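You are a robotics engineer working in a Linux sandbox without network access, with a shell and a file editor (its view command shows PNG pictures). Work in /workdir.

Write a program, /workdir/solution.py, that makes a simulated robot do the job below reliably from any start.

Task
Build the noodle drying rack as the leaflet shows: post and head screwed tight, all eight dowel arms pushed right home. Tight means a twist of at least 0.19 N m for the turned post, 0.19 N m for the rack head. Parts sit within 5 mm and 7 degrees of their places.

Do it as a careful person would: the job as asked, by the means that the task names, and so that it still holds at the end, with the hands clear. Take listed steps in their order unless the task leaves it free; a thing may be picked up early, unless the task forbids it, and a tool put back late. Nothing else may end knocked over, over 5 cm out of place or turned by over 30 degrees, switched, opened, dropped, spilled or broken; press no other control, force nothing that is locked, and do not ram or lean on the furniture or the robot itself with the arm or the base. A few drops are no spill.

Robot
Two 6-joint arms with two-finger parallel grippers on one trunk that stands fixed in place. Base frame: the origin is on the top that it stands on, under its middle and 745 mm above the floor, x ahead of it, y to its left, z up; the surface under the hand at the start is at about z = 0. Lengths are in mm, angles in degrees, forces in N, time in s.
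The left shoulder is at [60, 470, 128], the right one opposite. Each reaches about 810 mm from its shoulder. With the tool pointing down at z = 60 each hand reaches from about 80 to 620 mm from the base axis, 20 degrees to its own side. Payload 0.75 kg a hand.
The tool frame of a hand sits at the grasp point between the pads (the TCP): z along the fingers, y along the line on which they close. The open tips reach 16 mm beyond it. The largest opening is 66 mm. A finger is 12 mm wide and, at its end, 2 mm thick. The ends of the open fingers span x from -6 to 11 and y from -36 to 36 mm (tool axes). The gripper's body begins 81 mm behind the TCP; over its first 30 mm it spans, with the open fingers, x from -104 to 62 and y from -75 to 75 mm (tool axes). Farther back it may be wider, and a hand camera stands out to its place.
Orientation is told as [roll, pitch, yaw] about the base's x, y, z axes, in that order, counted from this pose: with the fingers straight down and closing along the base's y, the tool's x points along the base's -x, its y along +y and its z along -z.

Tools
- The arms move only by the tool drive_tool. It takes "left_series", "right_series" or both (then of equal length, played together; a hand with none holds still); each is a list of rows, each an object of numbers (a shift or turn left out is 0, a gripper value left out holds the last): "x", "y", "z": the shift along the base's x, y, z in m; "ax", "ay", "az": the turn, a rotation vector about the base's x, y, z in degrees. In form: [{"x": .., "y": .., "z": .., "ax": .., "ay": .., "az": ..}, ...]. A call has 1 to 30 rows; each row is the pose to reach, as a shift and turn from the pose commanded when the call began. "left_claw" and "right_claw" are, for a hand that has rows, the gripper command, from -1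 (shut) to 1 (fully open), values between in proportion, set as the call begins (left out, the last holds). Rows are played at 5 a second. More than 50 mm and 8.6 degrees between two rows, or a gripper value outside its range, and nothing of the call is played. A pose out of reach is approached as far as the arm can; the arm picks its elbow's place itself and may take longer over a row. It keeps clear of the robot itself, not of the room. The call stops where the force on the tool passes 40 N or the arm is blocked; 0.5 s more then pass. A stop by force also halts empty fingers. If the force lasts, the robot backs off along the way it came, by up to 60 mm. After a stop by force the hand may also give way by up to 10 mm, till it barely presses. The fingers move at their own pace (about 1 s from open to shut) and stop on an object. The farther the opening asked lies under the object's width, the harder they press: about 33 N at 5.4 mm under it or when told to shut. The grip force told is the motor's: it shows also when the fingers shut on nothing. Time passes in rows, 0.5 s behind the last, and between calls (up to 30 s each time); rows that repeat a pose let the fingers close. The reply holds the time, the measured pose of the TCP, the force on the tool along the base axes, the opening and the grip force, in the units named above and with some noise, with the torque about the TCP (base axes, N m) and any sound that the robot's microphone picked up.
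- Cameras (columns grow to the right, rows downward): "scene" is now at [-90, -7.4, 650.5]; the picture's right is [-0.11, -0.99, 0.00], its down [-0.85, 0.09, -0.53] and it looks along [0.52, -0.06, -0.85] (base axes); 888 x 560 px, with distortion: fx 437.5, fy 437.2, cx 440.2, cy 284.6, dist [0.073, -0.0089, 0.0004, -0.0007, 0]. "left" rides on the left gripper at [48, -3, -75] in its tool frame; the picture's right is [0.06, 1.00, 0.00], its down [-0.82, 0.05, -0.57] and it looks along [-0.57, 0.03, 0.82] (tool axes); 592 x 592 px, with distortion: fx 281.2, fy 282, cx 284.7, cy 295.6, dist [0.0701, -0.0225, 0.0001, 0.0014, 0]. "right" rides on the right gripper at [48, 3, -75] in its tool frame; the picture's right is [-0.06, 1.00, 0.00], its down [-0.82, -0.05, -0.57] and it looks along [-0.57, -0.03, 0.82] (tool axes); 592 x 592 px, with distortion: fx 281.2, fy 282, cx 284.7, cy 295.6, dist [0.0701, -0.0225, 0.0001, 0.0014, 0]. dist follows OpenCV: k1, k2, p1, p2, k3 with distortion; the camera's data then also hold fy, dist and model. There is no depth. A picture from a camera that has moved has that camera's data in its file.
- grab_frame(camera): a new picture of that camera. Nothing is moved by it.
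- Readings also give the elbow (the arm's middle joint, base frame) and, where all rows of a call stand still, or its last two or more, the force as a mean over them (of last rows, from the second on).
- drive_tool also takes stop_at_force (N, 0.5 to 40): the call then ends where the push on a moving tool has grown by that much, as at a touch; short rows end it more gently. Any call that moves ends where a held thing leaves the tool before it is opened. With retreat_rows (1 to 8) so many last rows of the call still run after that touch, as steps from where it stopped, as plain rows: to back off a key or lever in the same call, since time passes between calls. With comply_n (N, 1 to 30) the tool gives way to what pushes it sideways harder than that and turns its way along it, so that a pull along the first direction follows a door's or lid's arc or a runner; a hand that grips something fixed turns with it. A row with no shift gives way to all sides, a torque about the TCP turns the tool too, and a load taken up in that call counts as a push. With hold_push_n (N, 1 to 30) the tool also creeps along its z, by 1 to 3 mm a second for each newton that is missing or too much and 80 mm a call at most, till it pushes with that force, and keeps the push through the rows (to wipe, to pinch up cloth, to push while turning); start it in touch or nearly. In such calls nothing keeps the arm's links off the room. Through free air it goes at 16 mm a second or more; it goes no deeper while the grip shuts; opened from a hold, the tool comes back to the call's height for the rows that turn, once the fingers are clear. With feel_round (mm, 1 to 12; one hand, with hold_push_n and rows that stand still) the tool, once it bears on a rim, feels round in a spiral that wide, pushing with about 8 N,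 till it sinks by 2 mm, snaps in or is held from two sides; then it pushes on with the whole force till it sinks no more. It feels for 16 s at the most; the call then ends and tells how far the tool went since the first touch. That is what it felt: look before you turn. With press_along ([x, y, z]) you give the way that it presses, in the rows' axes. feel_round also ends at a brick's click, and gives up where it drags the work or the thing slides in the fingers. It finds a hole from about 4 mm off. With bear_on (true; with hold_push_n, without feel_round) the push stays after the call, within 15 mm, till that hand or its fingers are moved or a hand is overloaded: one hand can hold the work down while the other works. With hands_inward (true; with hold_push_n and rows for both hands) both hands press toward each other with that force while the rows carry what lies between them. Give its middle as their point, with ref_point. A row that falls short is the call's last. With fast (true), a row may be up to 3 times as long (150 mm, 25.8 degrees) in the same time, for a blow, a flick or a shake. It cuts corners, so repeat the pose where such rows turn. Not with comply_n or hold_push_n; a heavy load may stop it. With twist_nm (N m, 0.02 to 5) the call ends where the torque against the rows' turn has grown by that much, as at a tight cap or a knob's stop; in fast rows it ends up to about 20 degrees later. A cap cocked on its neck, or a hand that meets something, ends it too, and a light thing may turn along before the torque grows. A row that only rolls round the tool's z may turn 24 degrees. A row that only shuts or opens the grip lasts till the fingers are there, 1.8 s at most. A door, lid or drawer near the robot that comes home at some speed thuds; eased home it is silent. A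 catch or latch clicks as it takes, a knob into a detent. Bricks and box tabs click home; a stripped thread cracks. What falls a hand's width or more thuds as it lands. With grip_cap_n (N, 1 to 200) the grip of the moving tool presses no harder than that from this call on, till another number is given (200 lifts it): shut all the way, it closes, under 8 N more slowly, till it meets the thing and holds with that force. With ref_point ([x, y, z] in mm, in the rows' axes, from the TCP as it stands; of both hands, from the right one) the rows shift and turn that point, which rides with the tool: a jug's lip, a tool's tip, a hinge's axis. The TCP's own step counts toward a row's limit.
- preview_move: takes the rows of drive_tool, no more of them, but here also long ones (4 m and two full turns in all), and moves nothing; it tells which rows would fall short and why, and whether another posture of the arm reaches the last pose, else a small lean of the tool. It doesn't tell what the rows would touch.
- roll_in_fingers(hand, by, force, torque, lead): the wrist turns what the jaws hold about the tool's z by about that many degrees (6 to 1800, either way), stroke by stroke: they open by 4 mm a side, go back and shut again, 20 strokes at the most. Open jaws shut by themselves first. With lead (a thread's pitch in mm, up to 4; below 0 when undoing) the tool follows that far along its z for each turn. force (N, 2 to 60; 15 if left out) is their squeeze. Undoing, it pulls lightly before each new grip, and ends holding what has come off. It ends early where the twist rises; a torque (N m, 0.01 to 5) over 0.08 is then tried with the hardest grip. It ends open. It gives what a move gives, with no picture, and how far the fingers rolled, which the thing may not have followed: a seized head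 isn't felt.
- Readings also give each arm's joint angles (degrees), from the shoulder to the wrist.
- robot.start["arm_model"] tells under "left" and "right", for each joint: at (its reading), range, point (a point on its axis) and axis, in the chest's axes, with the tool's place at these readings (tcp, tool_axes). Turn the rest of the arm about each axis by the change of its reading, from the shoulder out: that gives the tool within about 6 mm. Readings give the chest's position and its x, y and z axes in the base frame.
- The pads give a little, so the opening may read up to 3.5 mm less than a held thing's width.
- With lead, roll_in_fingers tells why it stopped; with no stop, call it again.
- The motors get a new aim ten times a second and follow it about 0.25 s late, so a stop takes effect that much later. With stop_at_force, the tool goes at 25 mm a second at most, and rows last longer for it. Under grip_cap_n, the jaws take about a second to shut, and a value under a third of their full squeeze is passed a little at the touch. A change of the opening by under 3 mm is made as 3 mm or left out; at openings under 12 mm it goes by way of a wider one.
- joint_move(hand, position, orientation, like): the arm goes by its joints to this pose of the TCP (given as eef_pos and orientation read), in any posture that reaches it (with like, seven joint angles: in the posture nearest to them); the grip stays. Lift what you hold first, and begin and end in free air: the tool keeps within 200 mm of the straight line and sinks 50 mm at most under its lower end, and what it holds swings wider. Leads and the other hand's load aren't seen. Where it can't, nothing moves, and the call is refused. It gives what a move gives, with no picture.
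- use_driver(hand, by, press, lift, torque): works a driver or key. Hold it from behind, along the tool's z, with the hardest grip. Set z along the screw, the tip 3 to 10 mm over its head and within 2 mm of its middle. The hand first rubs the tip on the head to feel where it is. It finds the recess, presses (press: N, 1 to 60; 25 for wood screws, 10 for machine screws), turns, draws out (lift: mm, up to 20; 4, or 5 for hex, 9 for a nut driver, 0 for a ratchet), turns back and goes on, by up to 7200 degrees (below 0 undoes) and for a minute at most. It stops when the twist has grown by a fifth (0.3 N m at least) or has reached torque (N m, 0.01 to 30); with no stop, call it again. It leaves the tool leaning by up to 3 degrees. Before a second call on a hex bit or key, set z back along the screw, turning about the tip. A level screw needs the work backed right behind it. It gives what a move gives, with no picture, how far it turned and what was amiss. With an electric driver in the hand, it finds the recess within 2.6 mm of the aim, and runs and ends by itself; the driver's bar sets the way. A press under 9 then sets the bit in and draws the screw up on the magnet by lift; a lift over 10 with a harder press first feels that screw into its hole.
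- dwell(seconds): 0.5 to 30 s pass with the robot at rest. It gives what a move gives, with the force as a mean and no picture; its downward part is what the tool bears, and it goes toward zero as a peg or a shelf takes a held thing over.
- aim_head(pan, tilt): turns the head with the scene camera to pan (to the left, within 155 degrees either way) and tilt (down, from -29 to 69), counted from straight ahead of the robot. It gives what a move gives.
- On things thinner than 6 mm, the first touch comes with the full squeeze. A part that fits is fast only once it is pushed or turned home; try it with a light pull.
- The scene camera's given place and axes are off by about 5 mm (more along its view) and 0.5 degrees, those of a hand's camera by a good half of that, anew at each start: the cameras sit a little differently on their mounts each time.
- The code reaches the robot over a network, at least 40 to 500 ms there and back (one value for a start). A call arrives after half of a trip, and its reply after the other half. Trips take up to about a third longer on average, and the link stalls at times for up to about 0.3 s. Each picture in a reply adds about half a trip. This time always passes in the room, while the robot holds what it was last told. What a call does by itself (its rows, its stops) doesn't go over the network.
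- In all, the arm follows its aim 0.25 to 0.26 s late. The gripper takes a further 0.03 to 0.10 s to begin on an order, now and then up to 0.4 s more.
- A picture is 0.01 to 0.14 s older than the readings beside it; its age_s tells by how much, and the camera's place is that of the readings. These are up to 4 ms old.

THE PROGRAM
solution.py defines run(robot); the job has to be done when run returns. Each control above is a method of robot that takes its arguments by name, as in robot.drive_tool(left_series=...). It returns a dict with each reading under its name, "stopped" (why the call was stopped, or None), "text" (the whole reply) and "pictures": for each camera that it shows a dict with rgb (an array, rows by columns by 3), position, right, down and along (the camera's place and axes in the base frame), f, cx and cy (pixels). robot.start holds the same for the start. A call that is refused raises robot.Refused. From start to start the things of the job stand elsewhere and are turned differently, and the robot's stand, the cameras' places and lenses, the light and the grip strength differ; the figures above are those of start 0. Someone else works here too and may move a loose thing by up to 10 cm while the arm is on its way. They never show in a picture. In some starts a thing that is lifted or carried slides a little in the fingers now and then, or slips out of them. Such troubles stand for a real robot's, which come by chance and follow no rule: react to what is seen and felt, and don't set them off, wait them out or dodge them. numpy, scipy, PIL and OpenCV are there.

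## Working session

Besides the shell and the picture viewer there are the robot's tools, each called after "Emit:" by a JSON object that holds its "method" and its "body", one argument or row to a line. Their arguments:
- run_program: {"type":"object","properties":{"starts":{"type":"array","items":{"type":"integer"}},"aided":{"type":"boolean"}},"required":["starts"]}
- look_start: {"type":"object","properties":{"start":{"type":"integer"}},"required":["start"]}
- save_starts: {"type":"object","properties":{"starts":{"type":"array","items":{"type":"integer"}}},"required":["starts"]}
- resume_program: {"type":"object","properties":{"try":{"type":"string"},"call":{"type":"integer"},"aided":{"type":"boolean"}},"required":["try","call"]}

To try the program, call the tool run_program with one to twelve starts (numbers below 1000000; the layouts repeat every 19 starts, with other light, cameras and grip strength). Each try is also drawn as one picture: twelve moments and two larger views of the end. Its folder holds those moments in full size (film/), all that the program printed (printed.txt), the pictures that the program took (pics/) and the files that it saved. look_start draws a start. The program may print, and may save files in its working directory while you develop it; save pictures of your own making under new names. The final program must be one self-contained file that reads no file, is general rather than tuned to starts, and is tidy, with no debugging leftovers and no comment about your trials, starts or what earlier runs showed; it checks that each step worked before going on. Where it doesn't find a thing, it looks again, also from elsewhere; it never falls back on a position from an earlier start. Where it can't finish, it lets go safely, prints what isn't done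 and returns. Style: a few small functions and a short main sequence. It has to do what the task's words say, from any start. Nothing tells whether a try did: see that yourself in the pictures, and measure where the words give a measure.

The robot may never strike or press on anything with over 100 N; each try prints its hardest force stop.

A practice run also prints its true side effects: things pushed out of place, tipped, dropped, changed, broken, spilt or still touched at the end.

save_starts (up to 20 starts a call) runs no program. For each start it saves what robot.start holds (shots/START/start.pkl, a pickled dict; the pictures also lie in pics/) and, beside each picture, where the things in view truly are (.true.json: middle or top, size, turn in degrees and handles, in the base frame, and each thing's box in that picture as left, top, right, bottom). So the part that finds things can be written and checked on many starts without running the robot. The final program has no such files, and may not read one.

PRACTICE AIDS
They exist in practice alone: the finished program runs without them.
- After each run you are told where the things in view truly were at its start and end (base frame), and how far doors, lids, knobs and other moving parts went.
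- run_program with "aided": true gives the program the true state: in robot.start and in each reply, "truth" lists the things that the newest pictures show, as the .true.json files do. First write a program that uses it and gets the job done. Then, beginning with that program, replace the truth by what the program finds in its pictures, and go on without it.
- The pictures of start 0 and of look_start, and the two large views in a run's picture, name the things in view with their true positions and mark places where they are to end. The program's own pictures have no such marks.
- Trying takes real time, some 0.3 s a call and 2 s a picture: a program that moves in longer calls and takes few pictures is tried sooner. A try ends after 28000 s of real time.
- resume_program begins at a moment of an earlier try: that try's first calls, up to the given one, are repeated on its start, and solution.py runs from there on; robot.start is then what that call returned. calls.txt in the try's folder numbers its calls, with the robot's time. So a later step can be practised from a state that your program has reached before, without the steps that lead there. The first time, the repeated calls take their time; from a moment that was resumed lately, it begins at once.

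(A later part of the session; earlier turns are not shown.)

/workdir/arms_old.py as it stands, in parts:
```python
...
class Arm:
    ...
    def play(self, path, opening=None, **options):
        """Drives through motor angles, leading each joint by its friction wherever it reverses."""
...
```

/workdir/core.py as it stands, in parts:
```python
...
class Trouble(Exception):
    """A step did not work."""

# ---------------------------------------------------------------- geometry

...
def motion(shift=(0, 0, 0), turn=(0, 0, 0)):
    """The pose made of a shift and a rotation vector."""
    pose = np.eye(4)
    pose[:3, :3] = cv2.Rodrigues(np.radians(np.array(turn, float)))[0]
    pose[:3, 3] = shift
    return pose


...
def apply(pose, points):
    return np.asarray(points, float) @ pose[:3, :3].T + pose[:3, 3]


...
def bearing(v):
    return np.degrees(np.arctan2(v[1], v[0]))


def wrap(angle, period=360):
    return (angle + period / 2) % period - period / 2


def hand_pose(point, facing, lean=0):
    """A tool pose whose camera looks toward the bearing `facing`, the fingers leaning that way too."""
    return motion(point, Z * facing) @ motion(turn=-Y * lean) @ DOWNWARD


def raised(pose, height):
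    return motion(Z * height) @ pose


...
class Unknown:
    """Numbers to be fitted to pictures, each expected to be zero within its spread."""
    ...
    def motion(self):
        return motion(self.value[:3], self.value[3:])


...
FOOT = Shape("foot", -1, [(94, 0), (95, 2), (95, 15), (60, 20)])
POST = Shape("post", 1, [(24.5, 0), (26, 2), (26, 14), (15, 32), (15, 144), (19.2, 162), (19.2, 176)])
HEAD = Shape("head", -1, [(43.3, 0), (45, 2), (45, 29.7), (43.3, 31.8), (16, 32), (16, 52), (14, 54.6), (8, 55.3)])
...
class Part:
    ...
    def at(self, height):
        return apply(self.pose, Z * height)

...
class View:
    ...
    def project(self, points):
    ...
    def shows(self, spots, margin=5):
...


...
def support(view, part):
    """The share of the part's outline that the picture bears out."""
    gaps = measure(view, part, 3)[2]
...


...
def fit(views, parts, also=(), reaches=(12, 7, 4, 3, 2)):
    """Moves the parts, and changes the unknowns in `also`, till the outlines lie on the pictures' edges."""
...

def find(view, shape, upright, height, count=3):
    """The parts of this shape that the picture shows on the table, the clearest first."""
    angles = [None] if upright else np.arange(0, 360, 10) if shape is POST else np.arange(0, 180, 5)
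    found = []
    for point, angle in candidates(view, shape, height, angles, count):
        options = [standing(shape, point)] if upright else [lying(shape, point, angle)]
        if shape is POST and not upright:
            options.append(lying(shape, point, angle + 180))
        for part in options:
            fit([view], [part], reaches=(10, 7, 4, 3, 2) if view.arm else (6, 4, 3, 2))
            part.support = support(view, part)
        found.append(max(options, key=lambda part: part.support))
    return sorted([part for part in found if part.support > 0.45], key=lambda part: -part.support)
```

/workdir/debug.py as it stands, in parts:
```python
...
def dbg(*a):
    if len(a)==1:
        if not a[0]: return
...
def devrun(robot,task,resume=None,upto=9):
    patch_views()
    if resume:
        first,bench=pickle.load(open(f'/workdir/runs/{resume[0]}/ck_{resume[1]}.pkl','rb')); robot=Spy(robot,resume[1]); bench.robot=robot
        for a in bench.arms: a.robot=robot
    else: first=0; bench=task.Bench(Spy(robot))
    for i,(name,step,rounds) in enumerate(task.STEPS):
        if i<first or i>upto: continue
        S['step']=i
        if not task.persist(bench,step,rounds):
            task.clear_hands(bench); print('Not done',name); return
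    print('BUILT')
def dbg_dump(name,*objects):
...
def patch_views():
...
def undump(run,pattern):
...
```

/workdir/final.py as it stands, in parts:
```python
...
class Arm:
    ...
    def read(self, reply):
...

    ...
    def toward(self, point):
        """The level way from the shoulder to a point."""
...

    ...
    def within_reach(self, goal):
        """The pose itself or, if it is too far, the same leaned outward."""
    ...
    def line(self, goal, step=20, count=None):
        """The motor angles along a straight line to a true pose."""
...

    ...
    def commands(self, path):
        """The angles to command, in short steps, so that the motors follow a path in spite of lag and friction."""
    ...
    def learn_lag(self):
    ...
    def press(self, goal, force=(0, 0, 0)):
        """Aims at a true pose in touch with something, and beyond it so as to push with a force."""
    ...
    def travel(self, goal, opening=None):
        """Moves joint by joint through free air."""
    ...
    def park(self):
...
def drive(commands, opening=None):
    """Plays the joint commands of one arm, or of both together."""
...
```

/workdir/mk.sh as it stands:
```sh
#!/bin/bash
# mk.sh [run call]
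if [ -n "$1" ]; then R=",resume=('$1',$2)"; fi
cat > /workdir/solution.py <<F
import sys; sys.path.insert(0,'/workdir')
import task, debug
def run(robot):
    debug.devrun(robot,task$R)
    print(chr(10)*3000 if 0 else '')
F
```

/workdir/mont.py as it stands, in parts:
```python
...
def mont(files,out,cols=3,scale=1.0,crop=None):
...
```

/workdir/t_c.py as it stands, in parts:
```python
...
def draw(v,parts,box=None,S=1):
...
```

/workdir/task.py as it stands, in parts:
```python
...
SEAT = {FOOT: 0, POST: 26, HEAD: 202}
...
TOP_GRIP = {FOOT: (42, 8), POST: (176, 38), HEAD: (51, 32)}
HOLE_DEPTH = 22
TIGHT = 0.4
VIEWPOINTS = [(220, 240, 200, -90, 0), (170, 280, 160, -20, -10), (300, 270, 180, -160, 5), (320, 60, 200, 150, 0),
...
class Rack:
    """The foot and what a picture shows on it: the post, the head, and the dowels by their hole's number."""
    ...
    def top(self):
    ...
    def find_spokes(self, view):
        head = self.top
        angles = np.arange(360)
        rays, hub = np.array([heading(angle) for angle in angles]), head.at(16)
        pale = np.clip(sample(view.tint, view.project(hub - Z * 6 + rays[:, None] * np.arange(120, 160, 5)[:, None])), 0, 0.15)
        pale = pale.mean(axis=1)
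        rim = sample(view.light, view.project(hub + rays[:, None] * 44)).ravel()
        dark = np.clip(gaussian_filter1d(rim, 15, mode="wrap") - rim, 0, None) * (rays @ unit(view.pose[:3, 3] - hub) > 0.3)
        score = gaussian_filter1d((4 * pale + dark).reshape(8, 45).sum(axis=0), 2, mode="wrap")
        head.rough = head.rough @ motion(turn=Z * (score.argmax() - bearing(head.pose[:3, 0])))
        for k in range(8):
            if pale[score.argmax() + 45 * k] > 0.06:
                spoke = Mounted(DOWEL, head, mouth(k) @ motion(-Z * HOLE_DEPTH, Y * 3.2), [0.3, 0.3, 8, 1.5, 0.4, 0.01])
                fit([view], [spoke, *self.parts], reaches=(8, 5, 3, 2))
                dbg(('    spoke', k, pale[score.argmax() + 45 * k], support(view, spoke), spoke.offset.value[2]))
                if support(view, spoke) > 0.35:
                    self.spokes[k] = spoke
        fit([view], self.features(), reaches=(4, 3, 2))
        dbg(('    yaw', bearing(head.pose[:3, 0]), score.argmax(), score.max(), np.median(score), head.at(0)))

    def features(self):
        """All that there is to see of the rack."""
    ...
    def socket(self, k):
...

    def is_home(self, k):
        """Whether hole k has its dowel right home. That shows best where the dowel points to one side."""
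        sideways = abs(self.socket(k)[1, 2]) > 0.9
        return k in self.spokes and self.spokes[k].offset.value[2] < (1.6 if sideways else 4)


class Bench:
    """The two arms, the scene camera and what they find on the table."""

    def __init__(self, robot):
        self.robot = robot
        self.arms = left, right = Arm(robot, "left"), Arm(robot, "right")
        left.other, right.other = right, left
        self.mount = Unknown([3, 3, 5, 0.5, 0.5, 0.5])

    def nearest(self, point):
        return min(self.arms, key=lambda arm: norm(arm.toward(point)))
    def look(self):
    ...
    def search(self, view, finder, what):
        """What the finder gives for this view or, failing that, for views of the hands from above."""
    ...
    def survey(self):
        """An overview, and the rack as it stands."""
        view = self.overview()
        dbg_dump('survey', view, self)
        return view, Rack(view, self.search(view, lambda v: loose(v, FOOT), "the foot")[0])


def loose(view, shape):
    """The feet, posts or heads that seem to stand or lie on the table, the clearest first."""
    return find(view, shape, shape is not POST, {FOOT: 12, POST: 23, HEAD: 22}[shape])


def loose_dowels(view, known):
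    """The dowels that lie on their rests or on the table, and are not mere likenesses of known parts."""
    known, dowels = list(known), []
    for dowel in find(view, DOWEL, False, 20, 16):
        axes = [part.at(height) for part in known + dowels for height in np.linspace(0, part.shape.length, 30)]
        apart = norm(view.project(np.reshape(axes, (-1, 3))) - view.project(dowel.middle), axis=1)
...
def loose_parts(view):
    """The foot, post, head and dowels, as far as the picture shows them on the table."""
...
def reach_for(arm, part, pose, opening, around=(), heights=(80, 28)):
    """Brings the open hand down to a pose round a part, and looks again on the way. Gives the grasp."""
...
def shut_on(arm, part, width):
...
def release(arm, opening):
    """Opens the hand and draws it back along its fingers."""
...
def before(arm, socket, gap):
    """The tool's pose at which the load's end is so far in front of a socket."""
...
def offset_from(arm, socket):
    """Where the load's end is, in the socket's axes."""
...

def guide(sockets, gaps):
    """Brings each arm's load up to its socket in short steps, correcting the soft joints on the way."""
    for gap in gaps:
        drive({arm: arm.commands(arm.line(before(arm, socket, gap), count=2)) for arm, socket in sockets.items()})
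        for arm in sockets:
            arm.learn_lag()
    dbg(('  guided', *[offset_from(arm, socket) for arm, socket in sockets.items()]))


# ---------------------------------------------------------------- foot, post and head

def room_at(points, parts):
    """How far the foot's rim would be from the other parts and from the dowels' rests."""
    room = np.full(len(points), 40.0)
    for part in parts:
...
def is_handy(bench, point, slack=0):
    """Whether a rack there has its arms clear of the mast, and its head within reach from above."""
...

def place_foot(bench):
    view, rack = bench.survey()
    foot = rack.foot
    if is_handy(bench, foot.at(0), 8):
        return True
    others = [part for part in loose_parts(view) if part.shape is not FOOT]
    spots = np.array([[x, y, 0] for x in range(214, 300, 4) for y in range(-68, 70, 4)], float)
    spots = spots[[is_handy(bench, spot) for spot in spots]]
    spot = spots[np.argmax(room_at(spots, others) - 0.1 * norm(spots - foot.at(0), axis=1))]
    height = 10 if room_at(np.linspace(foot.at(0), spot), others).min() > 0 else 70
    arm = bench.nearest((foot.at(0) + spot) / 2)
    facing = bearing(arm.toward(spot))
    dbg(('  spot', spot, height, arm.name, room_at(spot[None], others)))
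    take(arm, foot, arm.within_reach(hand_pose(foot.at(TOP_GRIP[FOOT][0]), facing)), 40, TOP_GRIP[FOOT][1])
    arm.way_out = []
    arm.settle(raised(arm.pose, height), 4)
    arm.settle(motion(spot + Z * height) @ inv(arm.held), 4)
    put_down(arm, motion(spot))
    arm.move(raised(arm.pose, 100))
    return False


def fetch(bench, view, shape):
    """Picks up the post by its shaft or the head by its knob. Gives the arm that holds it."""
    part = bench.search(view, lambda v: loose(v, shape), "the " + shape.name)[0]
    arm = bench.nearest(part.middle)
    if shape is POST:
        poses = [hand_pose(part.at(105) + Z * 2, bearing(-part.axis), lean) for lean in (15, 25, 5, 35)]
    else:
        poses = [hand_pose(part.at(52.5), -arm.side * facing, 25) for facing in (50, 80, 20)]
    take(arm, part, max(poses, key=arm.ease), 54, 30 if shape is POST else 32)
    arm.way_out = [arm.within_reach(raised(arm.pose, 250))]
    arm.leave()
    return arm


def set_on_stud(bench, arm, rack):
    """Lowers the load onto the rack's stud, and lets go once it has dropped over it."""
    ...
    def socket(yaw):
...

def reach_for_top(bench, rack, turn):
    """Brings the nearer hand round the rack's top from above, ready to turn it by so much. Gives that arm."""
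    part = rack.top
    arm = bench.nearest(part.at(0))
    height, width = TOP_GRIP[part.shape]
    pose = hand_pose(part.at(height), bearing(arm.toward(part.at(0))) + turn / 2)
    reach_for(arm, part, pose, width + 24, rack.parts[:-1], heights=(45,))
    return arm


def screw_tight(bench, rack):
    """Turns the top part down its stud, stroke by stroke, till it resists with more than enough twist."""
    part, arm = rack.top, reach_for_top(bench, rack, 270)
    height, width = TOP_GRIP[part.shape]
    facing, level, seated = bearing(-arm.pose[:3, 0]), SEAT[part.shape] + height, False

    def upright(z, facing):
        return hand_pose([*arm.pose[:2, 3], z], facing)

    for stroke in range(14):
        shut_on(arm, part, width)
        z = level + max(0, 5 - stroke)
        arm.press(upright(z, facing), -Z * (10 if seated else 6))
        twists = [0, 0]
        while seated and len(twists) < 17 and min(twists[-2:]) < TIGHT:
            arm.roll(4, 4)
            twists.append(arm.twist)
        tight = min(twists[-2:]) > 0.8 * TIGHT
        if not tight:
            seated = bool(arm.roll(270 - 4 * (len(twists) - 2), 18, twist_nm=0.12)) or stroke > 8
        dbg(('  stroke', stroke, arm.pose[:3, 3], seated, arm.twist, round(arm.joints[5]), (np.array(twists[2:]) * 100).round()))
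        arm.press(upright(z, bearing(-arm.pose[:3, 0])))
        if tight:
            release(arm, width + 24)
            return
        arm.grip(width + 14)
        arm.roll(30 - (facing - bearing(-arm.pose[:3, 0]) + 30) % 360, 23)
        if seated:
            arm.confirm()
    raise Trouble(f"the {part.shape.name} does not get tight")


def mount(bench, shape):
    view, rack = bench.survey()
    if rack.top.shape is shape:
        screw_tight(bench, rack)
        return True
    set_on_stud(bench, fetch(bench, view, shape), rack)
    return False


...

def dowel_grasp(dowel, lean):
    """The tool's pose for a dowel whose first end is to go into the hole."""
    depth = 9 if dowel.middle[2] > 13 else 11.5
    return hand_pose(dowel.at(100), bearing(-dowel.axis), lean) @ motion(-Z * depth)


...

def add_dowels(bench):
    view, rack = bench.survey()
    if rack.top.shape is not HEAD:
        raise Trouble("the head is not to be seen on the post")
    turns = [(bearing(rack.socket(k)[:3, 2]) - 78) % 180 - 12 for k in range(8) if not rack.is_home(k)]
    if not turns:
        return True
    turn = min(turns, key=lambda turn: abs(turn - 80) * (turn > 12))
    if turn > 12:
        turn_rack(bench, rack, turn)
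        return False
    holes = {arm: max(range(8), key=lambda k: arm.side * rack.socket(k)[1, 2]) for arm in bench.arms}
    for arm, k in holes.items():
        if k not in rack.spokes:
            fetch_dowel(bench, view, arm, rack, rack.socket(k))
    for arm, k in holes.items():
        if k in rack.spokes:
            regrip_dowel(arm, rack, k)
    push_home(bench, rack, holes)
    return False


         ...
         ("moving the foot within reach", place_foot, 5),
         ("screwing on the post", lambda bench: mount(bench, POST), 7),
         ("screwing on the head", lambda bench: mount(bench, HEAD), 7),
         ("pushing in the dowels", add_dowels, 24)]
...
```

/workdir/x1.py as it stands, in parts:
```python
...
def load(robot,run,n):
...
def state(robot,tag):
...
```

```bash
cd /workdir; cp task.py old/task_v1.py; python - <<'F'
import re
s=open('task.py').read()
def rep(a,b,cnt=1):
    global s
    assert s.count(a)>=1,a
    s=s.replace(a,b)
def between(start,end,new):
    global s
    i=s.index(start); j=s.index(end,i); s=s[:i]+new+s[j:]
rep('''HOLE_DEPTH = 22
''','''WEIGHT = {FOOT: 3, POST: 3.5, HEAD: 4}
HOLE_DEPTH = 22
''')
between('    def is_home(self, k):','class Bench:','''    def is_home(self, k):
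        """Whether hole k and the one opposite have their dowels right home."""
        gaps = [self.spokes[i].offset.value[2] if i in self.spokes else np.inf for i in (k, (k + 4) % 8)]
        return sum(gaps) < 3.2 and max(gaps) < 2.4


''')
rep('''        self.mount = Unknown([3, 3, 5, 0.5, 0.5, 0.5])
''','''        self.mount = Unknown([3, 3, 5, 0.5, 0.5, 0.5])
        self.spot, self.tight = None, set()
''')
rep('''        return view, Rack(view, self.search(view, lambda v: loose(v, FOOT), "the foot")[0])
''','''        return view, Rack(view, self.search(view, lambda v: loose(v, FOOT), "the foot")[0])

    def inspect(self, view, rack):
        """Adds a look at the rack from either side, which shows how far in each dowel is."""
        views = [view]
        for arm in self.arms:
            arm.travel(hand_pose(rack.foot.at(380) + Y * arm.side * 215, -arm.side * 90, -15))
            views.append(arm.look())
            arm.park()
        dbg_dump('inspect', views, rack)
        fit(views, rack.features(), [v.play for v in views[1:]], reaches=(10, 6, 4, 3, 2, 2))
        dbg(('  inspected', [(round(bearing(rack.socket(k)[:3, 2])), round(float(s.offset.value[2]), 1)) for k, s in rack.spokes.items()]))
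''')
rep('''{FOOT: 12, POST: 23, HEAD: 22}[shape])''','''{FOOT: 12, POST: 23, HEAD: 22}[shape], 6)''')
between('def guide(sockets, gaps):','# ------------------------------------------------'+'---------------- foot','''def guide(sockets, gaps):
    """Brings each arm's load up to its socket in short steps, correcting the soft joints on the way."""
    for gap in [*gaps, gaps[-1], gaps[-1], gaps[-1]]:
        drive({arm: arm.commands(arm.line(before(arm, socket, gap), count=2)) for arm, socket in sockets.items()})
        for arm in sockets:
            arm.learn_lag()
        if gap == gaps[-1]:
            dbg(('  guided', *[offset_from(arm, socket) for arm, socket in sockets.items()]))
            sockets = {arm: socket for arm, socket in sockets.items() if norm(offset_from(arm, socket)[:2]) > 1.2}
        if not sockets:
            return


''')
between('def place_foot(bench):','def fetch(bench','''def reach_for_top(bench, rack, turn):
    """Brings the nearer hand round the rack's top from above, ready to turn it by so much. Gives that arm."""
    part = rack.top
    arm = bench.nearest(part.at(0))
    height, width = TOP_GRIP[part.shape]
    pose = hand_pose(part.at(height), bearing(arm.toward(part.at(0))) - turn / 2)
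    reach_for(arm, part, arm.within_reach(pose), width + 24, rack.parts[:-1], (80, 28) if part is rack.foot else (45,))
    return arm


def carry_rack(bench, rack, turn=0, height=3):
    """Lifts the rack by its top and sets it down on its spot, turned by so much."""
    arm = reach_for_top(bench, rack, turn)
    width = TOP_GRIP[rack.top.shape][1]
    shut_on(arm, rack.top, width)
    start = arm.pose
    end = motion(bench.spot, Z * turn) @ motion(-rack.foot.at(0) * [1, 1, 0]) @ start
    arm.way_out = [arm.within_reach(raised(start, 90))]
    for pose in (raised(start, height), raised(end, height)):
        arm.press(pose, Z * WEIGHT[rack.top.shape])
        dbg(('  carry', (arm.pose - pose)[:3, 3], arm.width))
    arm.press(end)
    dbg(('  carry', (arm.pose - end)[:3, 3], arm.width))
    release(arm, width + 24)
    arm.way_out = [arm.within_reach(raised(end, 90))]


def place_foot(bench):
    """Chooses the spot where the rack is to be built, and brings the foot there."""
    view, rack = bench.survey()
    here = bench.spot = rack.foot.at(0) * [1, 1, 0]
    if is_handy(bench, here, 5):
        return True
    others = [part for part in loose_parts(view) if part.shape is not FOOT]
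    spots = np.array([[x, y, 0] for x in range(214, 300, 4) for y in range(-68, 70, 4)], float)
    spots = spots[[is_handy(bench, spot) for spot in spots]]
    bench.spot = spots[np.argmax(room_at(spots, others) - 0.1 * norm(spots - here, axis=1))]
    dbg(('  spot', bench.spot, room_at(bench.spot[None], others), room_at(np.linspace(here, bench.spot), others).min()))
    carry_rack(bench, rack, height=8 if room_at(np.linspace(here, bench.spot), others).min() > 0 else 70)
    return False


''')
between('def reach_for_top(bench, rack, turn):\n    """Brings the nearer hand round the rack\'s top from above, ready to turn it by so much. Gives that arm."""\n    part = rack.top\n    arm = bench.nearest(part.at(0))\n    height, width = TOP_GRIP[part.shape]\n    pose = hand_pose(part.at(height), bearing(arm.toward(part.at(0))) + turn','def screw_tight','')
rep('reach_for_top(bench, rack, 270)','reach_for_top(bench, rack, -270)')
between('def mount(bench, shape):','def dowel_grasp','''def mount(bench, shape, below):
    """Does what comes next to get a part screwed tight onto the one below. Tells whether it is."""
    view, rack = bench.survey()
    if rack.top.shape is shape:
        if shape in bench.tight and rack.top.at(0)[2] < SEAT[shape] + 2.5:
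            return True
        screw_tight(bench, rack)
        bench.tight.add(shape)
    elif rack.top.shape is not below:
        raise Trouble(f"the {below.name} is not the top of the rack")
    elif is_handy(bench, rack.foot.at(0), 12):
        set_on_stud(bench, fetch(bench, view, shape), rack)
    else:
        carry_rack(bench, rack)
    return False


# ---------------------------------------------------------------- dowels

''')
between('def add_dowels(bench):','    holes = {arm: max(','''def add_dowels(bench):
    """Turns the next pair of holes toward the hands, or fills it. Tells whether all dowels are home."""
    view, rack = bench.survey()
    if rack.top.shape is not HEAD:
        raise Trouble("the head is not to be seen on the post")
    if rack.spokes:
        bench.inspect(view, rack)
    turns = [wrap(90 - bearing(rack.socket(k)[:3, 2]), 180) for k in range(4) if not rack.is_home(k)]
    if not turns:
        return True
    turn = min(turns, key=abs)
    if abs(turn) > 8 or not is_handy(bench, rack.foot.at(0), 10):
        carry_rack(bench, rack, turn)
        return False
''')
rep('mount(bench, POST), 7','mount(bench, POST, FOOT), 9')
rep('mount(bench, HEAD), 7','mount(bench, HEAD, POST), 9')
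open('task.py','w').write(s)
s=open('core.py').read()
rep('''            part.support = support(view, part)
''','''            part.support = support(view, part) * view.shows(view.project(apply(part.pose, shape.mesh))).mean()
''')
rep('def find(view, shape, upright, height, count=3):','def find(view, shape, upright, height, count):')
open('core.py','w').write(s)
F
python t1.py >/dev/null; python t_f.py; cat >> debug.py <<'F'
F
sed -i 's/        for a in bench.arms: a.robot=robot\n    else/XX/' debug.py; python - <<'F'
s=open('/workdir/debug.py').read()
s=s.replace("        for a in bench.arms: a.robot=robot\n","        for a in bench.arms: a.robot=robot\n        if not hasattr(bench,'spot'): bench.spot,bench.tight=np.array([268.,58,0]),set()\n")
open('/workdir/debug.py','w').write(s)
F
./mk.sh 028_start0 654
```

```text
Traceback (most recent call last):
  File "/workdir/t_f.py", line 7, in <module>
    for p in loose(v,sh):
             ~~~~~^^^^^^
  File "/workdir/task.py", line 123, in loose
    return find(view, shape, shape is not POST, {FOOT: 12, POST: 23, HEAD: 22}[shape], 6)
                                                ~~~~~~~~~~~~~~~~~~~~~~~~~~~~~~^^^^^^^
KeyError: <core.Shape object at 0x7fc90be5a520>
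```

Emit:
{"method": "resume_program", "body": {
  "try": "028_start0",
  "call": 654,
  "aided": true
}}

```text
start 0: the program ran to its end; ended at 1110 s after 44 calls; force stops 0; side effects: none; picture: runs/030_start0/film.png
truly, at the start (base frame, mm): noodle rack foot middle [260.0, 13.0, 20.0], turned 165.0 degrees; dowel arm middle [190.0, 326.0, 20.0], turned 6.0 degrees; dowel arm middle [195.0, 283.0, 20.0], turned 6.0 degrees; dowel arm middle [200.0, 241.0, 20.0], turned 6.0 degrees; dowel arm middle [205.0, 196.0, 20.0], turned 6.0 degrees; dowel arm middle [168.0, -180.0, 20.0], turned 1.0 degrees; dowel arm middle [169.0, -223.0, 20.0], turned 1.0 degrees; dowel arm middle [170.0, -266.0, 20.0], turned 1.0 degrees; dowel arm middle [171.0, -309.0, 20.0], turned 1.0 degrees; turned post middle [453.0, 318.0, 23.0], turned 85.0 degrees; rack head middle [327.0, -314.0, 28.0], turned -118.0 degrees; rack leaflet middle [524.0, -404.0, 133.0], turned -90.0 degrees; dowel rest middle [170.0, -246.0, 10.0], turned -89.0 degrees; dowel rest middle [198.0, 261.0, 10.0], turned -84.0 degrees
truly, at the end (base frame, mm): noodle rack foot middle [269.0, 63.0, 20.0], turned -79.0 degrees; dowel arm middle [339.0, 132.0, 214.0], turned 45.0 degrees; dowel arm middle [367.0, 63.0, 214.0], turned -1.0 degrees; dowel arm middle [339.0, -7.0, 214.0], turned 135.0 degrees; dowel arm middle [271.0, 163.0, 214.0], turned -92.0 degrees; dowel arm middle [268.0, -37.0, 214.0], turned 89.0 degrees; dowel arm middle [198.0, 132.0, 214.0], turned -45.0 degrees; dowel arm middle [170.0, 61.0, 214.0], turned -179.0 degrees; dowel arm middle [201.0, -8.0, 214.0], turned -134.0 degrees; turned post middle [269.0, 63.0, 121.0], turned 179.0 degrees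; rack head middle [269.0, 63.0, 229.0], turned 1.0 degrees; rack leaflet middle [524.0, -404.0, 133.0], turned -90.0 degrees; fine semolina bag middle [565.0, 520.0, 85.0], turned -80.0 degrees; dowel rest middle [197.0, 265.0, 10.0], turned -84.0 degrees
== step 4 call 654 t None cpu 0
[661]   rack [275.1  63.7  -0.1] 0.84 0.5 0.81 [274.8  63.7  26.1] [274.8  64.2 201.1]
[661]     spoke 0 0.15 0.5 3.07
[661]     spoke 1 0.14 0.44 1.98
[661]     spoke 2 0.15 0.73 0.75
[661]     spoke 3 0.15 0.86 2.49
[661]     spoke 4 0.14 0.46 1.36
[661]     spoke 5 0.14 0.5 0.61
[661]     spoke 6 0.14 0.72 0.64
[661]     spoke 7 0.15 0.74 3.69
[661]     yaw 5.75 5 3.64 0.6 [274.9  64.2 201. ]
[662]      T rack leaflet [524, -404, 133] yaw -90 tilt 0 [0, 265] 
[665]      T fine semolina bag [565, 520, 85] yaw -80 tilt 0 [0, 170] 
[671]   inspected [(6, 1.3), (51, 1.6), (96, 0.8), (141, 2.5), (-174, 1.1), (-129, 0.4), (-84, 0.5), (-39, 1.9)]
[676]   hover left head 45 0.69 [274.4  63.3 228.9] [-0.2 -0.8 -0. ]
[680]   carry [-0.5  1.2 -1.8] 31.0
[681]   carry [ 3.4  2.5 -2.4] 31.0
[682]   carry [1.7 1.8 0.4] 31.0
== step 4 call 684 t 1084.1 cpu 3
[688]   rack [269.8  61.7  -0.1] 0.7 0.39 0.79 [269.5  61.7  25.8] [269.4  62.3 201.1]
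[688]     spoke 0 0.15 0.48 2.5
[688]     spoke 1 0.14 0.48 1.65
[688]     spoke 2 0.13 0.53 2.08
[688]     spoke 3 0.15 0.84 1.32
[688]     spoke 4 0.13 0.58 0.84
[688]     spoke 5 0.14 0.47 -0.26
[688]     spoke 6 0.12 0.6 2.47
[688]     spoke 7 0.14 0.76 2.42
[688]     yaw 0.55 0 3.48 0.68 [269.4  62.2 201.1]
[689]      T noodle rack foot [269, 63, 20] yaw -79 tilt 0 [0, 40] 
[689]      T dowel arm [339, 132, 214] yaw 45 tilt 15 [203, 225] r 98.3 az 45
[689]      T dowel arm [367, 63, 214] yaw -1 tilt 15 [203, 225] r 98.0 az 0
[689]      T dowel arm [339, -7, 214] yaw 135 tilt 15 [203, 225] r 99.0 az -45
[689]      T dowel arm [271, 163, 214] yaw -92 tilt 15 [202, 225] r 100.0 az 89
[689]      T dowel arm [268, -37, 214] yaw 89 tilt 15 [202, 225] r 100.0 az -91
[689]      T dowel arm [198, 132, 214] yaw -45 tilt 15 [203, 225] r 99.0 az 136
[689]      T dowel arm [170, 61, 214] yaw -179 tilt 15 [203, 225] r 99.0 az -179
[689]      T dowel arm [201, -8, 214] yaw -134 tilt 15 [203, 225] r 98.3 az -134
[689]      T turned post [269, 63, 121] yaw 179 tilt 0 [26, 215] 
[689]      T rack head [269, 63, 229] yaw 1 tilt 0 [201, 256] 
[698]   inspected [(1, 0.8), (46, 1.5), (91, 0.3), (136, 1.3), (-179, 0.8), (-134, 1.7), (-89, 2.3), (-44, 1.0)]
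BUILT
```

```bash
cd /workdir; cat > t3.py <<'F'
from t_c import *
import debug; debug.patch_views()
for name,views,rack in debug.undump('030','*_inspect'):
    fit(views, rack.features(), [v.play for v in views[1:]], reaches=(10, 6, 4, 3, 2, 2))
    print(name,[v.play.value for v in views[1:]],[(round(bearing(rack.socket(k)[:3, 2])), s.offset.value[2].round(1), s.offset.value[4].round(1)) for k, s in rack.spokes.items()])
mont([draw(v,rack.features(),(0,0,592,420),1.7) for v in views[1:]],'v/a.png',2)
F
python t3.py
```

```text
d_671_inspect.pkl [array([ 0.5, -0.1,  0.8, -0. , -0.2, -0.1]), array([ 0.5, -0.1,  0. , -0.1, -0.1,  0.1])] [(6, np.float64(1.3), np.float64(-0.2)), (51, np.float64(1.6), np.float64(-0.2)), (96, np.float64(0.8), np.float64(-0.1)), (141, np.float64(2.5), np.float64(-0.2)), (-174, np.float64(1.1), np.float64(-0.0)), (-129, np.float64(0.4), np.float64(-0.1)), (-84, np.float64(0.5), np.float64(-0.3)), (-39, np.float64(1.9), np.float64(-0.2))]
d_698_inspect.pkl [array([ 0.5, -0.2,  1.3, -0. , -0.2, -0.1]), array([ 0.5,  0.1,  0.1, -0.1, -0.1,  0.1])] [(1, np.float64(0.8), np.float64(-0.3)), (46, np.float64(1.5), np.float64(-0.1)), (91, np.float64(0.3), np.float64(-0.0)), (136, np.float64(1.3), np.float64(-0.3)), (-179, np.float64(0.8), np.float64(-0.2)), (-134, np.float64(1.7), np.float64(-0.1)), (-89, np.float64(2.3), np.float64(-0.1)), (-44, np.float64(1.0), np.float64(-0.3))]
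```

View /workdir/v/a.png

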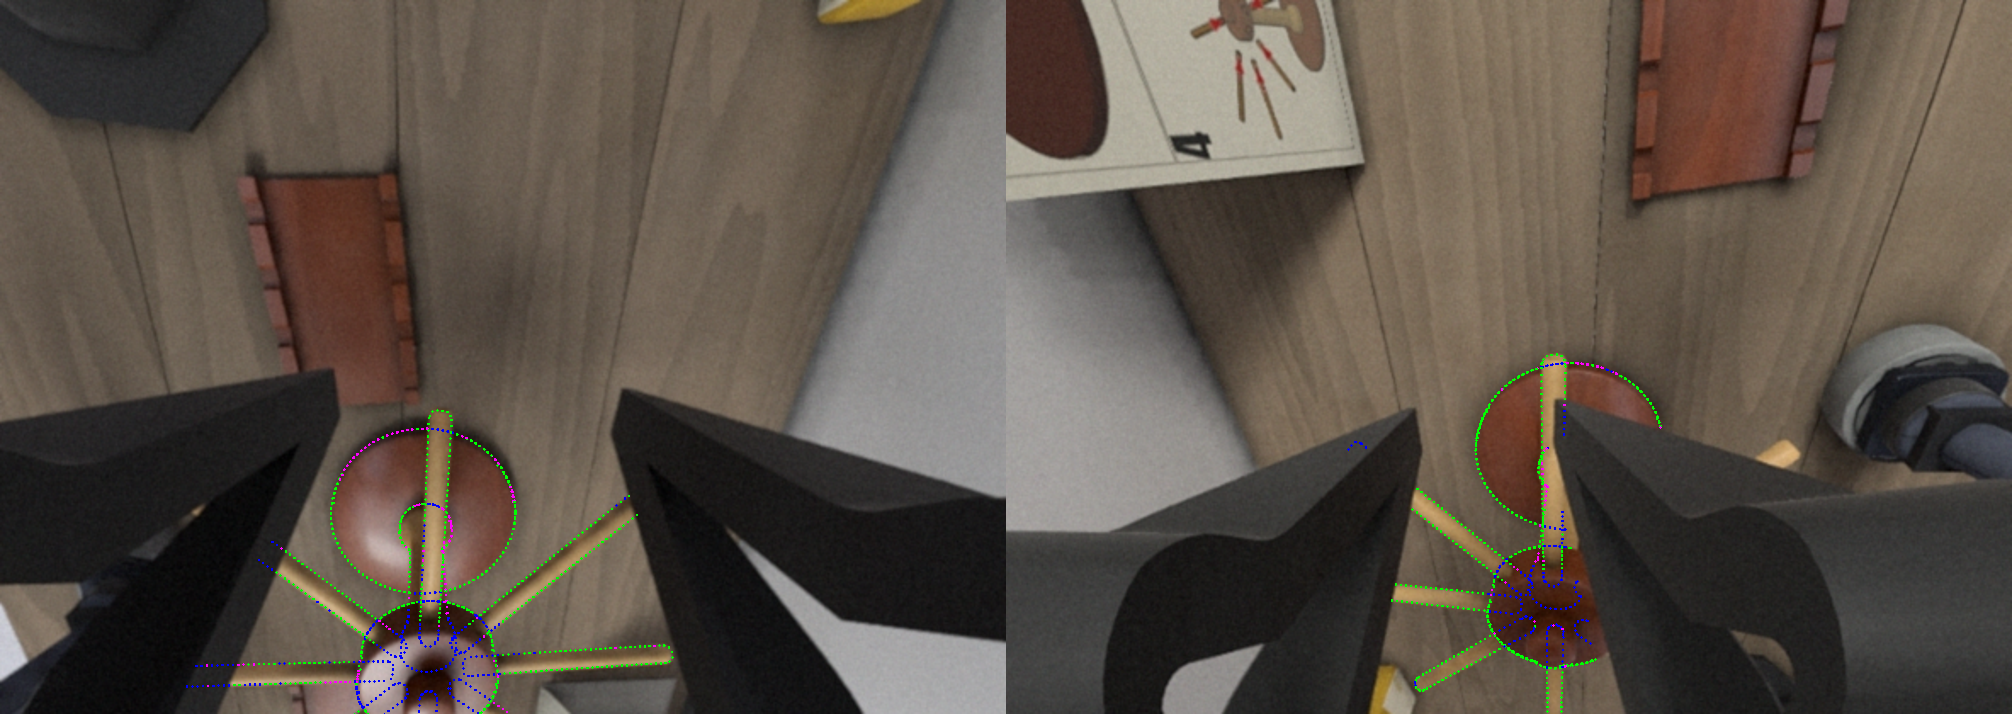

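```bash
cd /workdir; sed -i 's/hand_pose(rack.foot.at(380) + Y \* arm.side \* 215, -arm.side \* 90, -15))/hand_pose(rack.foot.at(400) + Y * arm.side * 130, -arm.side * 90, 25), OPEN)/' task.py; cat > x2.py <<'F'
from x1 import *
def run(robot):
    robot,bench=load(robot,'030_start0',684)
    import task
    for i in range(4):
        view,rack=bench.survey(); state(robot,'truth'); bench.inspect(view,rack)
        if i<3: carry_rack(bench,rack,45)
F
cat > solution.py <<'F'
import sys; sys.path.insert(0,'/workdir')
from x2 import run
F
```

```text
(no output)
```

Emit:
{"method": "resume_program", "body": {
  "try": "030_start0",
  "call": 684,
  "aided": true
}}

```text
start 0: the program ran to its end; ended at 1254 s after 101 calls; force stops 0; side effects: none; picture: runs/031_start0/film.png
truly, at the start (base frame, mm): noodle rack foot middle [260.0, 13.0, 20.0], turned 165.0 degrees; dowel arm middle [190.0, 326.0, 20.0], turned 6.0 degrees; dowel arm middle [195.0, 283.0, 20.0], turned 6.0 degrees; dowel arm middle [200.0, 241.0, 20.0], turned 6.0 degrees; dowel arm middle [205.0, 196.0, 20.0], turned 6.0 degrees; dowel arm middle [168.0, -180.0, 20.0], turned 1.0 degrees; dowel arm middle [169.0, -223.0, 20.0], turned 1.0 degrees; dowel arm middle [170.0, -266.0, 20.0], turned 1.0 degrees; dowel arm middle [171.0, -309.0, 20.0], turned 1.0 degrees; turned post middle [453.0, 318.0, 23.0], turned 85.0 degrees; rack head middle [327.0, -314.0, 28.0], turned -118.0 degrees; rack leaflet middle [524.0, -404.0, 133.0], turned -90.0 degrees; dowel rest middle [170.0, -246.0, 10.0], turned -89.0 degrees; dowel rest middle [198.0, 261.0, 10.0], turned -84.0 degrees
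truly, at the end (base frame, mm): noodle rack foot middle [270.0, 59.0, 20.0], turned 54.0 degrees; dowel arm middle [172.0, 62.0, 214.0], turned 178.0 degrees; dowel arm middle [203.0, 131.0, 214.0], turned 133.0 degrees; dowel arm middle [273.0, 158.0, 214.0], turned -92.0 degrees; dowel arm middle [196.0, -8.0, 214.0], turned 42.0 degrees; dowel arm middle [343.0, 128.0, 214.0], turned -137.0 degrees; dowel arm middle [269.0, -39.0, 214.0], turned 89.0 degrees; dowel arm middle [339.0, -11.0, 214.0], turned -46.0 degrees; dowel arm middle [368.0, 59.0, 214.0], turned -1.0 degrees; turned post middle [270.0, 59.0, 121.0], turned -48.0 degrees; rack head middle [270.0, 59.0, 229.0], turned 134.0 degrees; rack leaflet middle [524.0, -404.0, 133.0], turned -90.0 degrees; fine semolina bag middle [565.0, 520.0, 85.0], turned -80.0 degrees; dowel rest middle [197.0, 265.0, 10.0], turned -84.0 degrees
89, 2.0), (-44, 1.7)]
[704]   hover left head 45 0.61 [268.6  61.9 228.7] [-0.5 -0.3 -0.5]
[708]   carry [-0.1  0.5 -2.6] 31.0
[709]   carry [-0.2  2.1 -2.5] 31.0
[710]   carry [0.3 1.9 0.2] 31.0
[716]   rack [269.1  59.8  -0. ] 0.7 0.38 0.8 [268.9  59.8  26.3] [268.8  60.5 201.2]
[716]     spoke 0 0.14 0.44 2.85
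[716]     spoke 1 0.13 0.48 2.02
[716]     spoke 2 0.14 0.62 0.76
[716]     spoke 3 0.15 0.86 2.42
[716]     spoke 4 0.14 0.5 0.29
[716]     spoke 5 0.14 0.51 0.61
[716]     spoke 6 0.14 0.68 0.98
[716]     spoke 7 0.14 0.75 3.16
[716]     yaw 0.16 0 3.59 0.68 [268.9  60.4 201.1]
truth head [269.0, 61.0, 229.0] 45.0 pairs [(45, np.float64(98.3)), (90, np.float64(98.0)), (134, np.float64(99.7))]
[728]   inspected [(1, 1.2), (46, 1.0), (91, 0.9), (136, 2.6), (-179, 1.4), (-134, 1.4), (-89, 0.2), (-44, 2.6)]
[732]   hover left head 45 0.62 [268.5  59.9 228.7] [-0.  -0.4 -0.5]
[736]   carry [-0.7  1.1 -1.7] 30.2
[737]   carry [-1.   0.7 -2. ] 30.2
[738]   carry [-0.2  0.7  0.2] 30.2
[744]   rack [268.4  59.   -0. ] 0.69 0.36 0.79 [268.1  58.9  25.9] [268.1  59.6 201. ]
[744]     spoke 0 0.14 0.58 2.58
[744]     spoke 1 0.15 0.57 0.93
[744]     spoke 2 0.15 0.81 0.55
[744]     spoke 3 0.12 0.54 -0.19
[744]     spoke 4 0.12 0.48 0.41
[744]     spoke 5 0.14 0.67 1.56
[744]     spoke 6 0.13 0.77 2.12
[744]     spoke 7 0.15 0.45 3.31
[744]     yaw 45.05 44 3.46 0.67 [268.3  59.5 201. ]
truth head [268.0, 60.0, 229.0] 90.0 pairs [(44, np.float64(99.0)), (89, np.float64(98.5)), (135, np.float64(97.9)), (179, np.float64(100.0))]
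[756]   inspected [(45, 1.2), (90, 0.6), (135, 0.3), (-180, 2.6), (-135, 1.6), (-90, 0.6), (-45, 0.8), (0, 2.5)]
[760]   hover left head 45 0.58 [267.2  59.4 229.1] [-0.6 -0.  -0.1]
[765]   carry [-0.5  0.6 -2.9] 31.0
[766]   carry [ 0.9  0.2 -2.7] 30.7
[767]   carry [0.9 0.  0.1] 30.7
[773]   rack [270.8  58.   -0. ] 0.66 0.38 0.77 [270.5  58.1  25.6] [270.3  58.6 201.1]
[773]     spoke 0 0.14 0.58 2.82
[773]     spoke 1 0.14 0.47 0.98
[773]     spoke 2 0.15 0.83 0.64
[773]     spoke 3 0.14 0.52 -0.68
[773]     spoke 4 0.13 0.5 1.68
[773]     spoke 5 0.14 0.64 1.6
[773]     spoke 6 0.14 0.73 2.26
[773]     spoke 7 0.12 0.48 2.43
[773]     yaw 43.79 43 3.49 0.69 [270.4  58.6 201.1]
truth head [270.0, 59.0, 229.0] 134.0 pairs [(43, np.float64(100.1)), (88, np.float64(98.5)), (133, np.float64(98.3)), (178, np.float64(98.0))]
[785]   inspected [(44, 2.4), (89, 0.8), (134, 0.6), (179, 0.8), (-136, 2.9), (-91, 1.1), (-46, 1.2), (-1, 0.8)]
```

```bash
cd /workdir; sed -i "s/'030'/'031'/" t3.py; python t3.py | cut -c1-100; grep inspected runs/031_start0/printed.txt | head -1
```

```text
d_700_inspect.pkl [array([ 1.6, -0. ,  0.3, -0.1, -0.2,  0.1]), array([ 1.2, -0.3, -0.4,  0. , -0.2,
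d_728_inspect.pkl [array([ 1.7,  0.1,  0. , -0.1, -0.2,  0.1]), array([ 0.9,  0.1, -0.5,  0. , -0.2,
d_756_inspect.pkl [array([ 1.4,  0.5,  0.3, -0.1, -0.2,  0. ]), array([ 1. , -0.2, -0.1,  0. , -0.2,
d_785_inspect.pkl [array([ 1.6,  0.1,  0.2, -0.1, -0.2,  0.1]), array([ 1.1,  0.2, -0.5,  0.1, -0.2,
[700]   inspected [(1, 1.0), (46, 0.6), (91, 2.4), (136, 1.1), (-179, 1.3), (-134, 1.1), (-89, 2.0), (-44, 1.7)]
```

View /workdir/v/a.png

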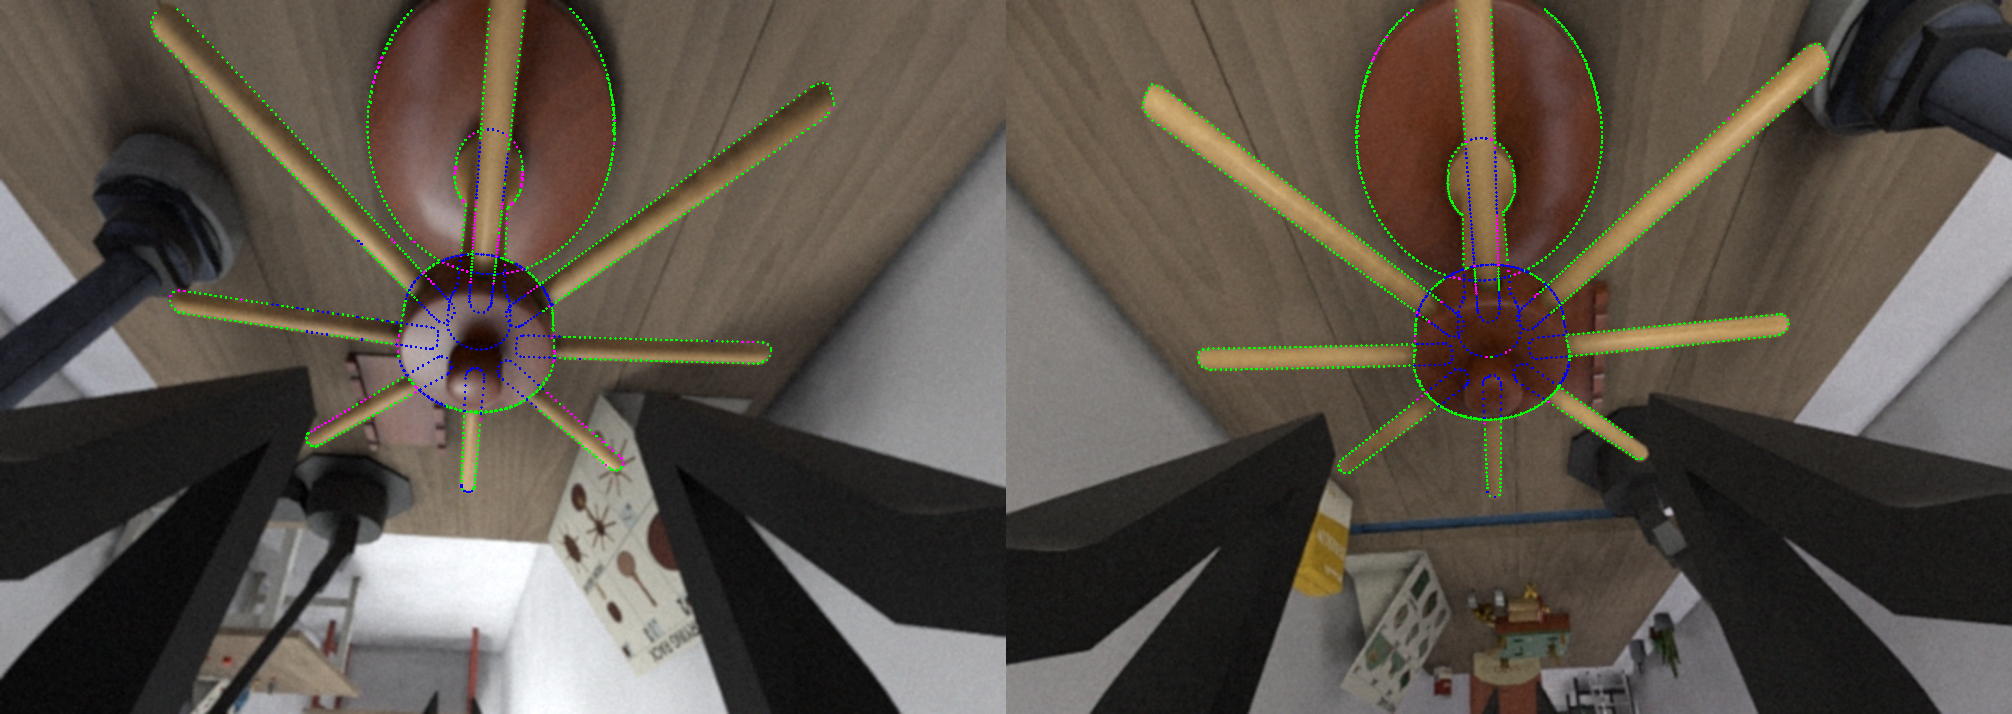

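```bash
cd /workdir; sed -i 's/return sum(gaps) < 3.2 and max(gaps) < 2.4/return sum(gaps) < 3.7 and max(gaps) < 2.6/' task.py; sed -i "/dbg(('    spoke', k/d" task.py; python - <<'F'
s=open('/workdir/task.py').read()
s=s.replace("        dbg(('    yaw', bearing(head.pose[:3, 0]), score.argmax(), score.max(), np.median(score), head.at(0)))","        dbg(('    yaw', bearing(head.pose[:3, 0]), score.argmax(), score.max(), np.median(score), head.at(0), [(k, round(float(support(view, s)), 2)) for k, s in self.spokes.items()]))")
s=s.replace("if support(view, spoke) > 0.35:","if support(view, spoke) > 0.3:")
open('/workdir/task.py','w').write(s)
F
./mk.sh 030_start0 684
```

```text
(no output)
```

Emit:
{"method": "resume_program", "body": {
  "try": "030_start0",
  "call": 684,
  "aided": true
}}

```text
start 0: the program ran to its end; ended at 1181 s after 62 calls; force stops 0; side effects: none; picture: runs/032_start0/film.png
truly, at the start (base frame, mm): noodle rack foot middle [260.0, 13.0, 20.0], turned 165.0 degrees; dowel arm middle [190.0, 326.0, 20.0], turned 6.0 degrees; dowel arm middle [195.0, 283.0, 20.0], turned 6.0 degrees; dowel arm middle [200.0, 241.0, 20.0], turned 6.0 degrees; dowel arm middle [205.0, 196.0, 20.0], turned 6.0 degrees; dowel arm middle [168.0, -180.0, 20.0], turned 1.0 degrees; dowel arm middle [169.0, -223.0, 20.0], turned 1.0 degrees; dowel arm middle [170.0, -266.0, 20.0], turned 1.0 degrees; dowel arm middle [171.0, -309.0, 20.0], turned 1.0 degrees; turned post middle [453.0, 318.0, 23.0], turned 85.0 degrees; rack head middle [327.0, -314.0, 28.0], turned -118.0 degrees; rack leaflet middle [524.0, -404.0, 133.0], turned -90.0 degrees; dowel rest middle [170.0, -246.0, 10.0], turned -89.0 degrees; dowel rest middle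 [198.0, 261.0, 10.0], turned -84.0 degrees
truly, at the end (base frame, mm): noodle rack foot middle [271.0, 64.0, 20.0], turned -79.0 degrees; dowel arm middle [341.0, 133.0, 214.0], turned 44.0 degrees; dowel arm middle [369.0, 63.0, 214.0], turned -1.0 degrees; dowel arm middle [340.0, -7.0, 214.0], turned 134.0 degrees; dowel arm middle [271.0, 162.0, 214.0], turned -90.0 degrees; dowel arm middle [272.0, -35.0, 214.0], turned 92.0 degrees; dowel arm middle [200.0, 133.0, 214.0], turned -45.0 degrees; dowel arm middle [172.0, 62.0, 214.0], turned -179.0 degrees; dowel arm middle [202.0, -7.0, 214.0], turned -134.0 degrees; turned post middle [271.0, 64.0, 121.0], turned 179.0 degrees; rack head middle [271.0, 64.0, 229.0], turned 0.0 degrees; rack leaflet middle [524.0, -404.0, 133.0], turned -90.0 degrees; fine semolina bag middle [565.0, 520.0, 85.0], turned -80.0 degrees; dowel rest middle [197.0, 265.0, 10.0], turned -84.0 degrees
== step 4 call 684 t None cpu 0
[688]   rack [269.7  61.7  -0.1] 0.69 0.37 0.81 [269.5  61.7  25.8] [269.4  62.3 201.1]
[688]     yaw 0.57 0 3.49 0.66 [269.4  62.2 201.1] [(0, 0.48), (1, 0.49), (2, 0.53), (3, 0.84), (4, 0.62), (5, 0.48), (6, 0.6), (7, 0.76)]
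[692]      T fine semolina bag [565, 520, 85] yaw -80 tilt 0 [0, 170] 
[698]   inspected [(1, 0.8), (46, 0.7), (91, 2.5), (136, 1.1), (-179, 1.0), (-134, 0.9), (-89, 2.0), (-44, 1.4)]
[702]   hover left dowel 60 0.7 [270.5 175.  212.9] [-0.1 12.5 -0.1]
[704]   hover left dowel 28 0.56 [270.4 170.  213.2] [-0.1 -4.9  0.4]
[711]   hover right dowel 60 0.68 [268.8 -49.6 213.3] [  1.7 -10.4   1.3]
[713]   hover right dowel 28 0.47 [268.7 -47.5 213.4] [-0.1  2.1  0.1]
[717]     push -1 0 [  1.9  -0.3 -11.8] [ 2.4  0.2 -9.6]
[718]     push -6 0 [  1.9   0.1 -11.5] [  2.2   0.  -10. ]
[719]     push -11 0 [  2.    0.1 -11.7] [  2.2   0.  -10.1]
[720]     push -16 0 [  3.8  -0.  -13.7] [  3.3   0.1 -12.7]
[721]     push -22 0 [  5.7  -2.6 -13.3] [  6.7   4.4 -13.2]
[722]     push -25 4 [  6.5  -6.2 -13.8] [  7.3   8.4 -14.3]
[723]     push -25 8 [  7.1  -5.7 -15.3] [  7.2   8.3 -14.5]
[724]   pushed [-16.25, -13.51] [273.1  63.2 201.4]
[725]      T noodle rack foot [271, 64, 20] yaw -79 tilt 0 [0, 40] 
[725]      T dowel arm [341, 133, 214] yaw 44 tilt 15 [203, 225] r 98.3 az 45
[725]      T dowel arm [369, 63, 214] yaw -1 tilt 15 [203, 225] r 98.0 az -1
[725]      T dowel arm [271, 162, 217] yaw -90 tilt 12 [208, 225] r 98.0 az 90
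[725]      T dowel arm [273, -35, 219] yaw 92 tilt 12 [210, 228] r 99.0 az -89
[725]      T dowel arm [200, 133, 214] yaw -45 tilt 15 [203, 225] r 99.0 az 136
[725]      T dowel arm [172, 62, 214] yaw -179 tilt 15 [203, 225] r 99.0 az -179
[725]      T turned post [271, 64, 121] yaw 179 tilt 0 [26, 215] 
[725]      T rack head [271, 64, 229] yaw 0 tilt 0 [201, 256] 
== step 4 call 729 t 1147.7 cpu 3
[736]   rack [271.3  62.2  -0. ] 0.7 0.39 0.77 [271.1  62.3  25.8] [271.   62.8 201.1]
[736]     yaw 0.52 0 3.5 0.68 [271.   62.7 201.1] [(0, 0.47), (1, 0.49), (2, 0.54), (3, 0.86), (4, 0.68), (5, 0.51), (6, 0.72), (7, 0.76)]
[737]      T dowel arm [271, 162, 214] yaw -90 tilt 15 [203, 225] r 98.0 az 90
[737]      T dowel arm [272, -35, 214] yaw 92 tilt 15 [203, 225] r 99.0 az -89
[746]   inspected [(1, 1.1), (46, 0.7), (91, 1.0), (136, 0.9), (-179, 1.3), (-134, 1.0), (-89, 1.4), (-44, 1.6)]
BUILT
```

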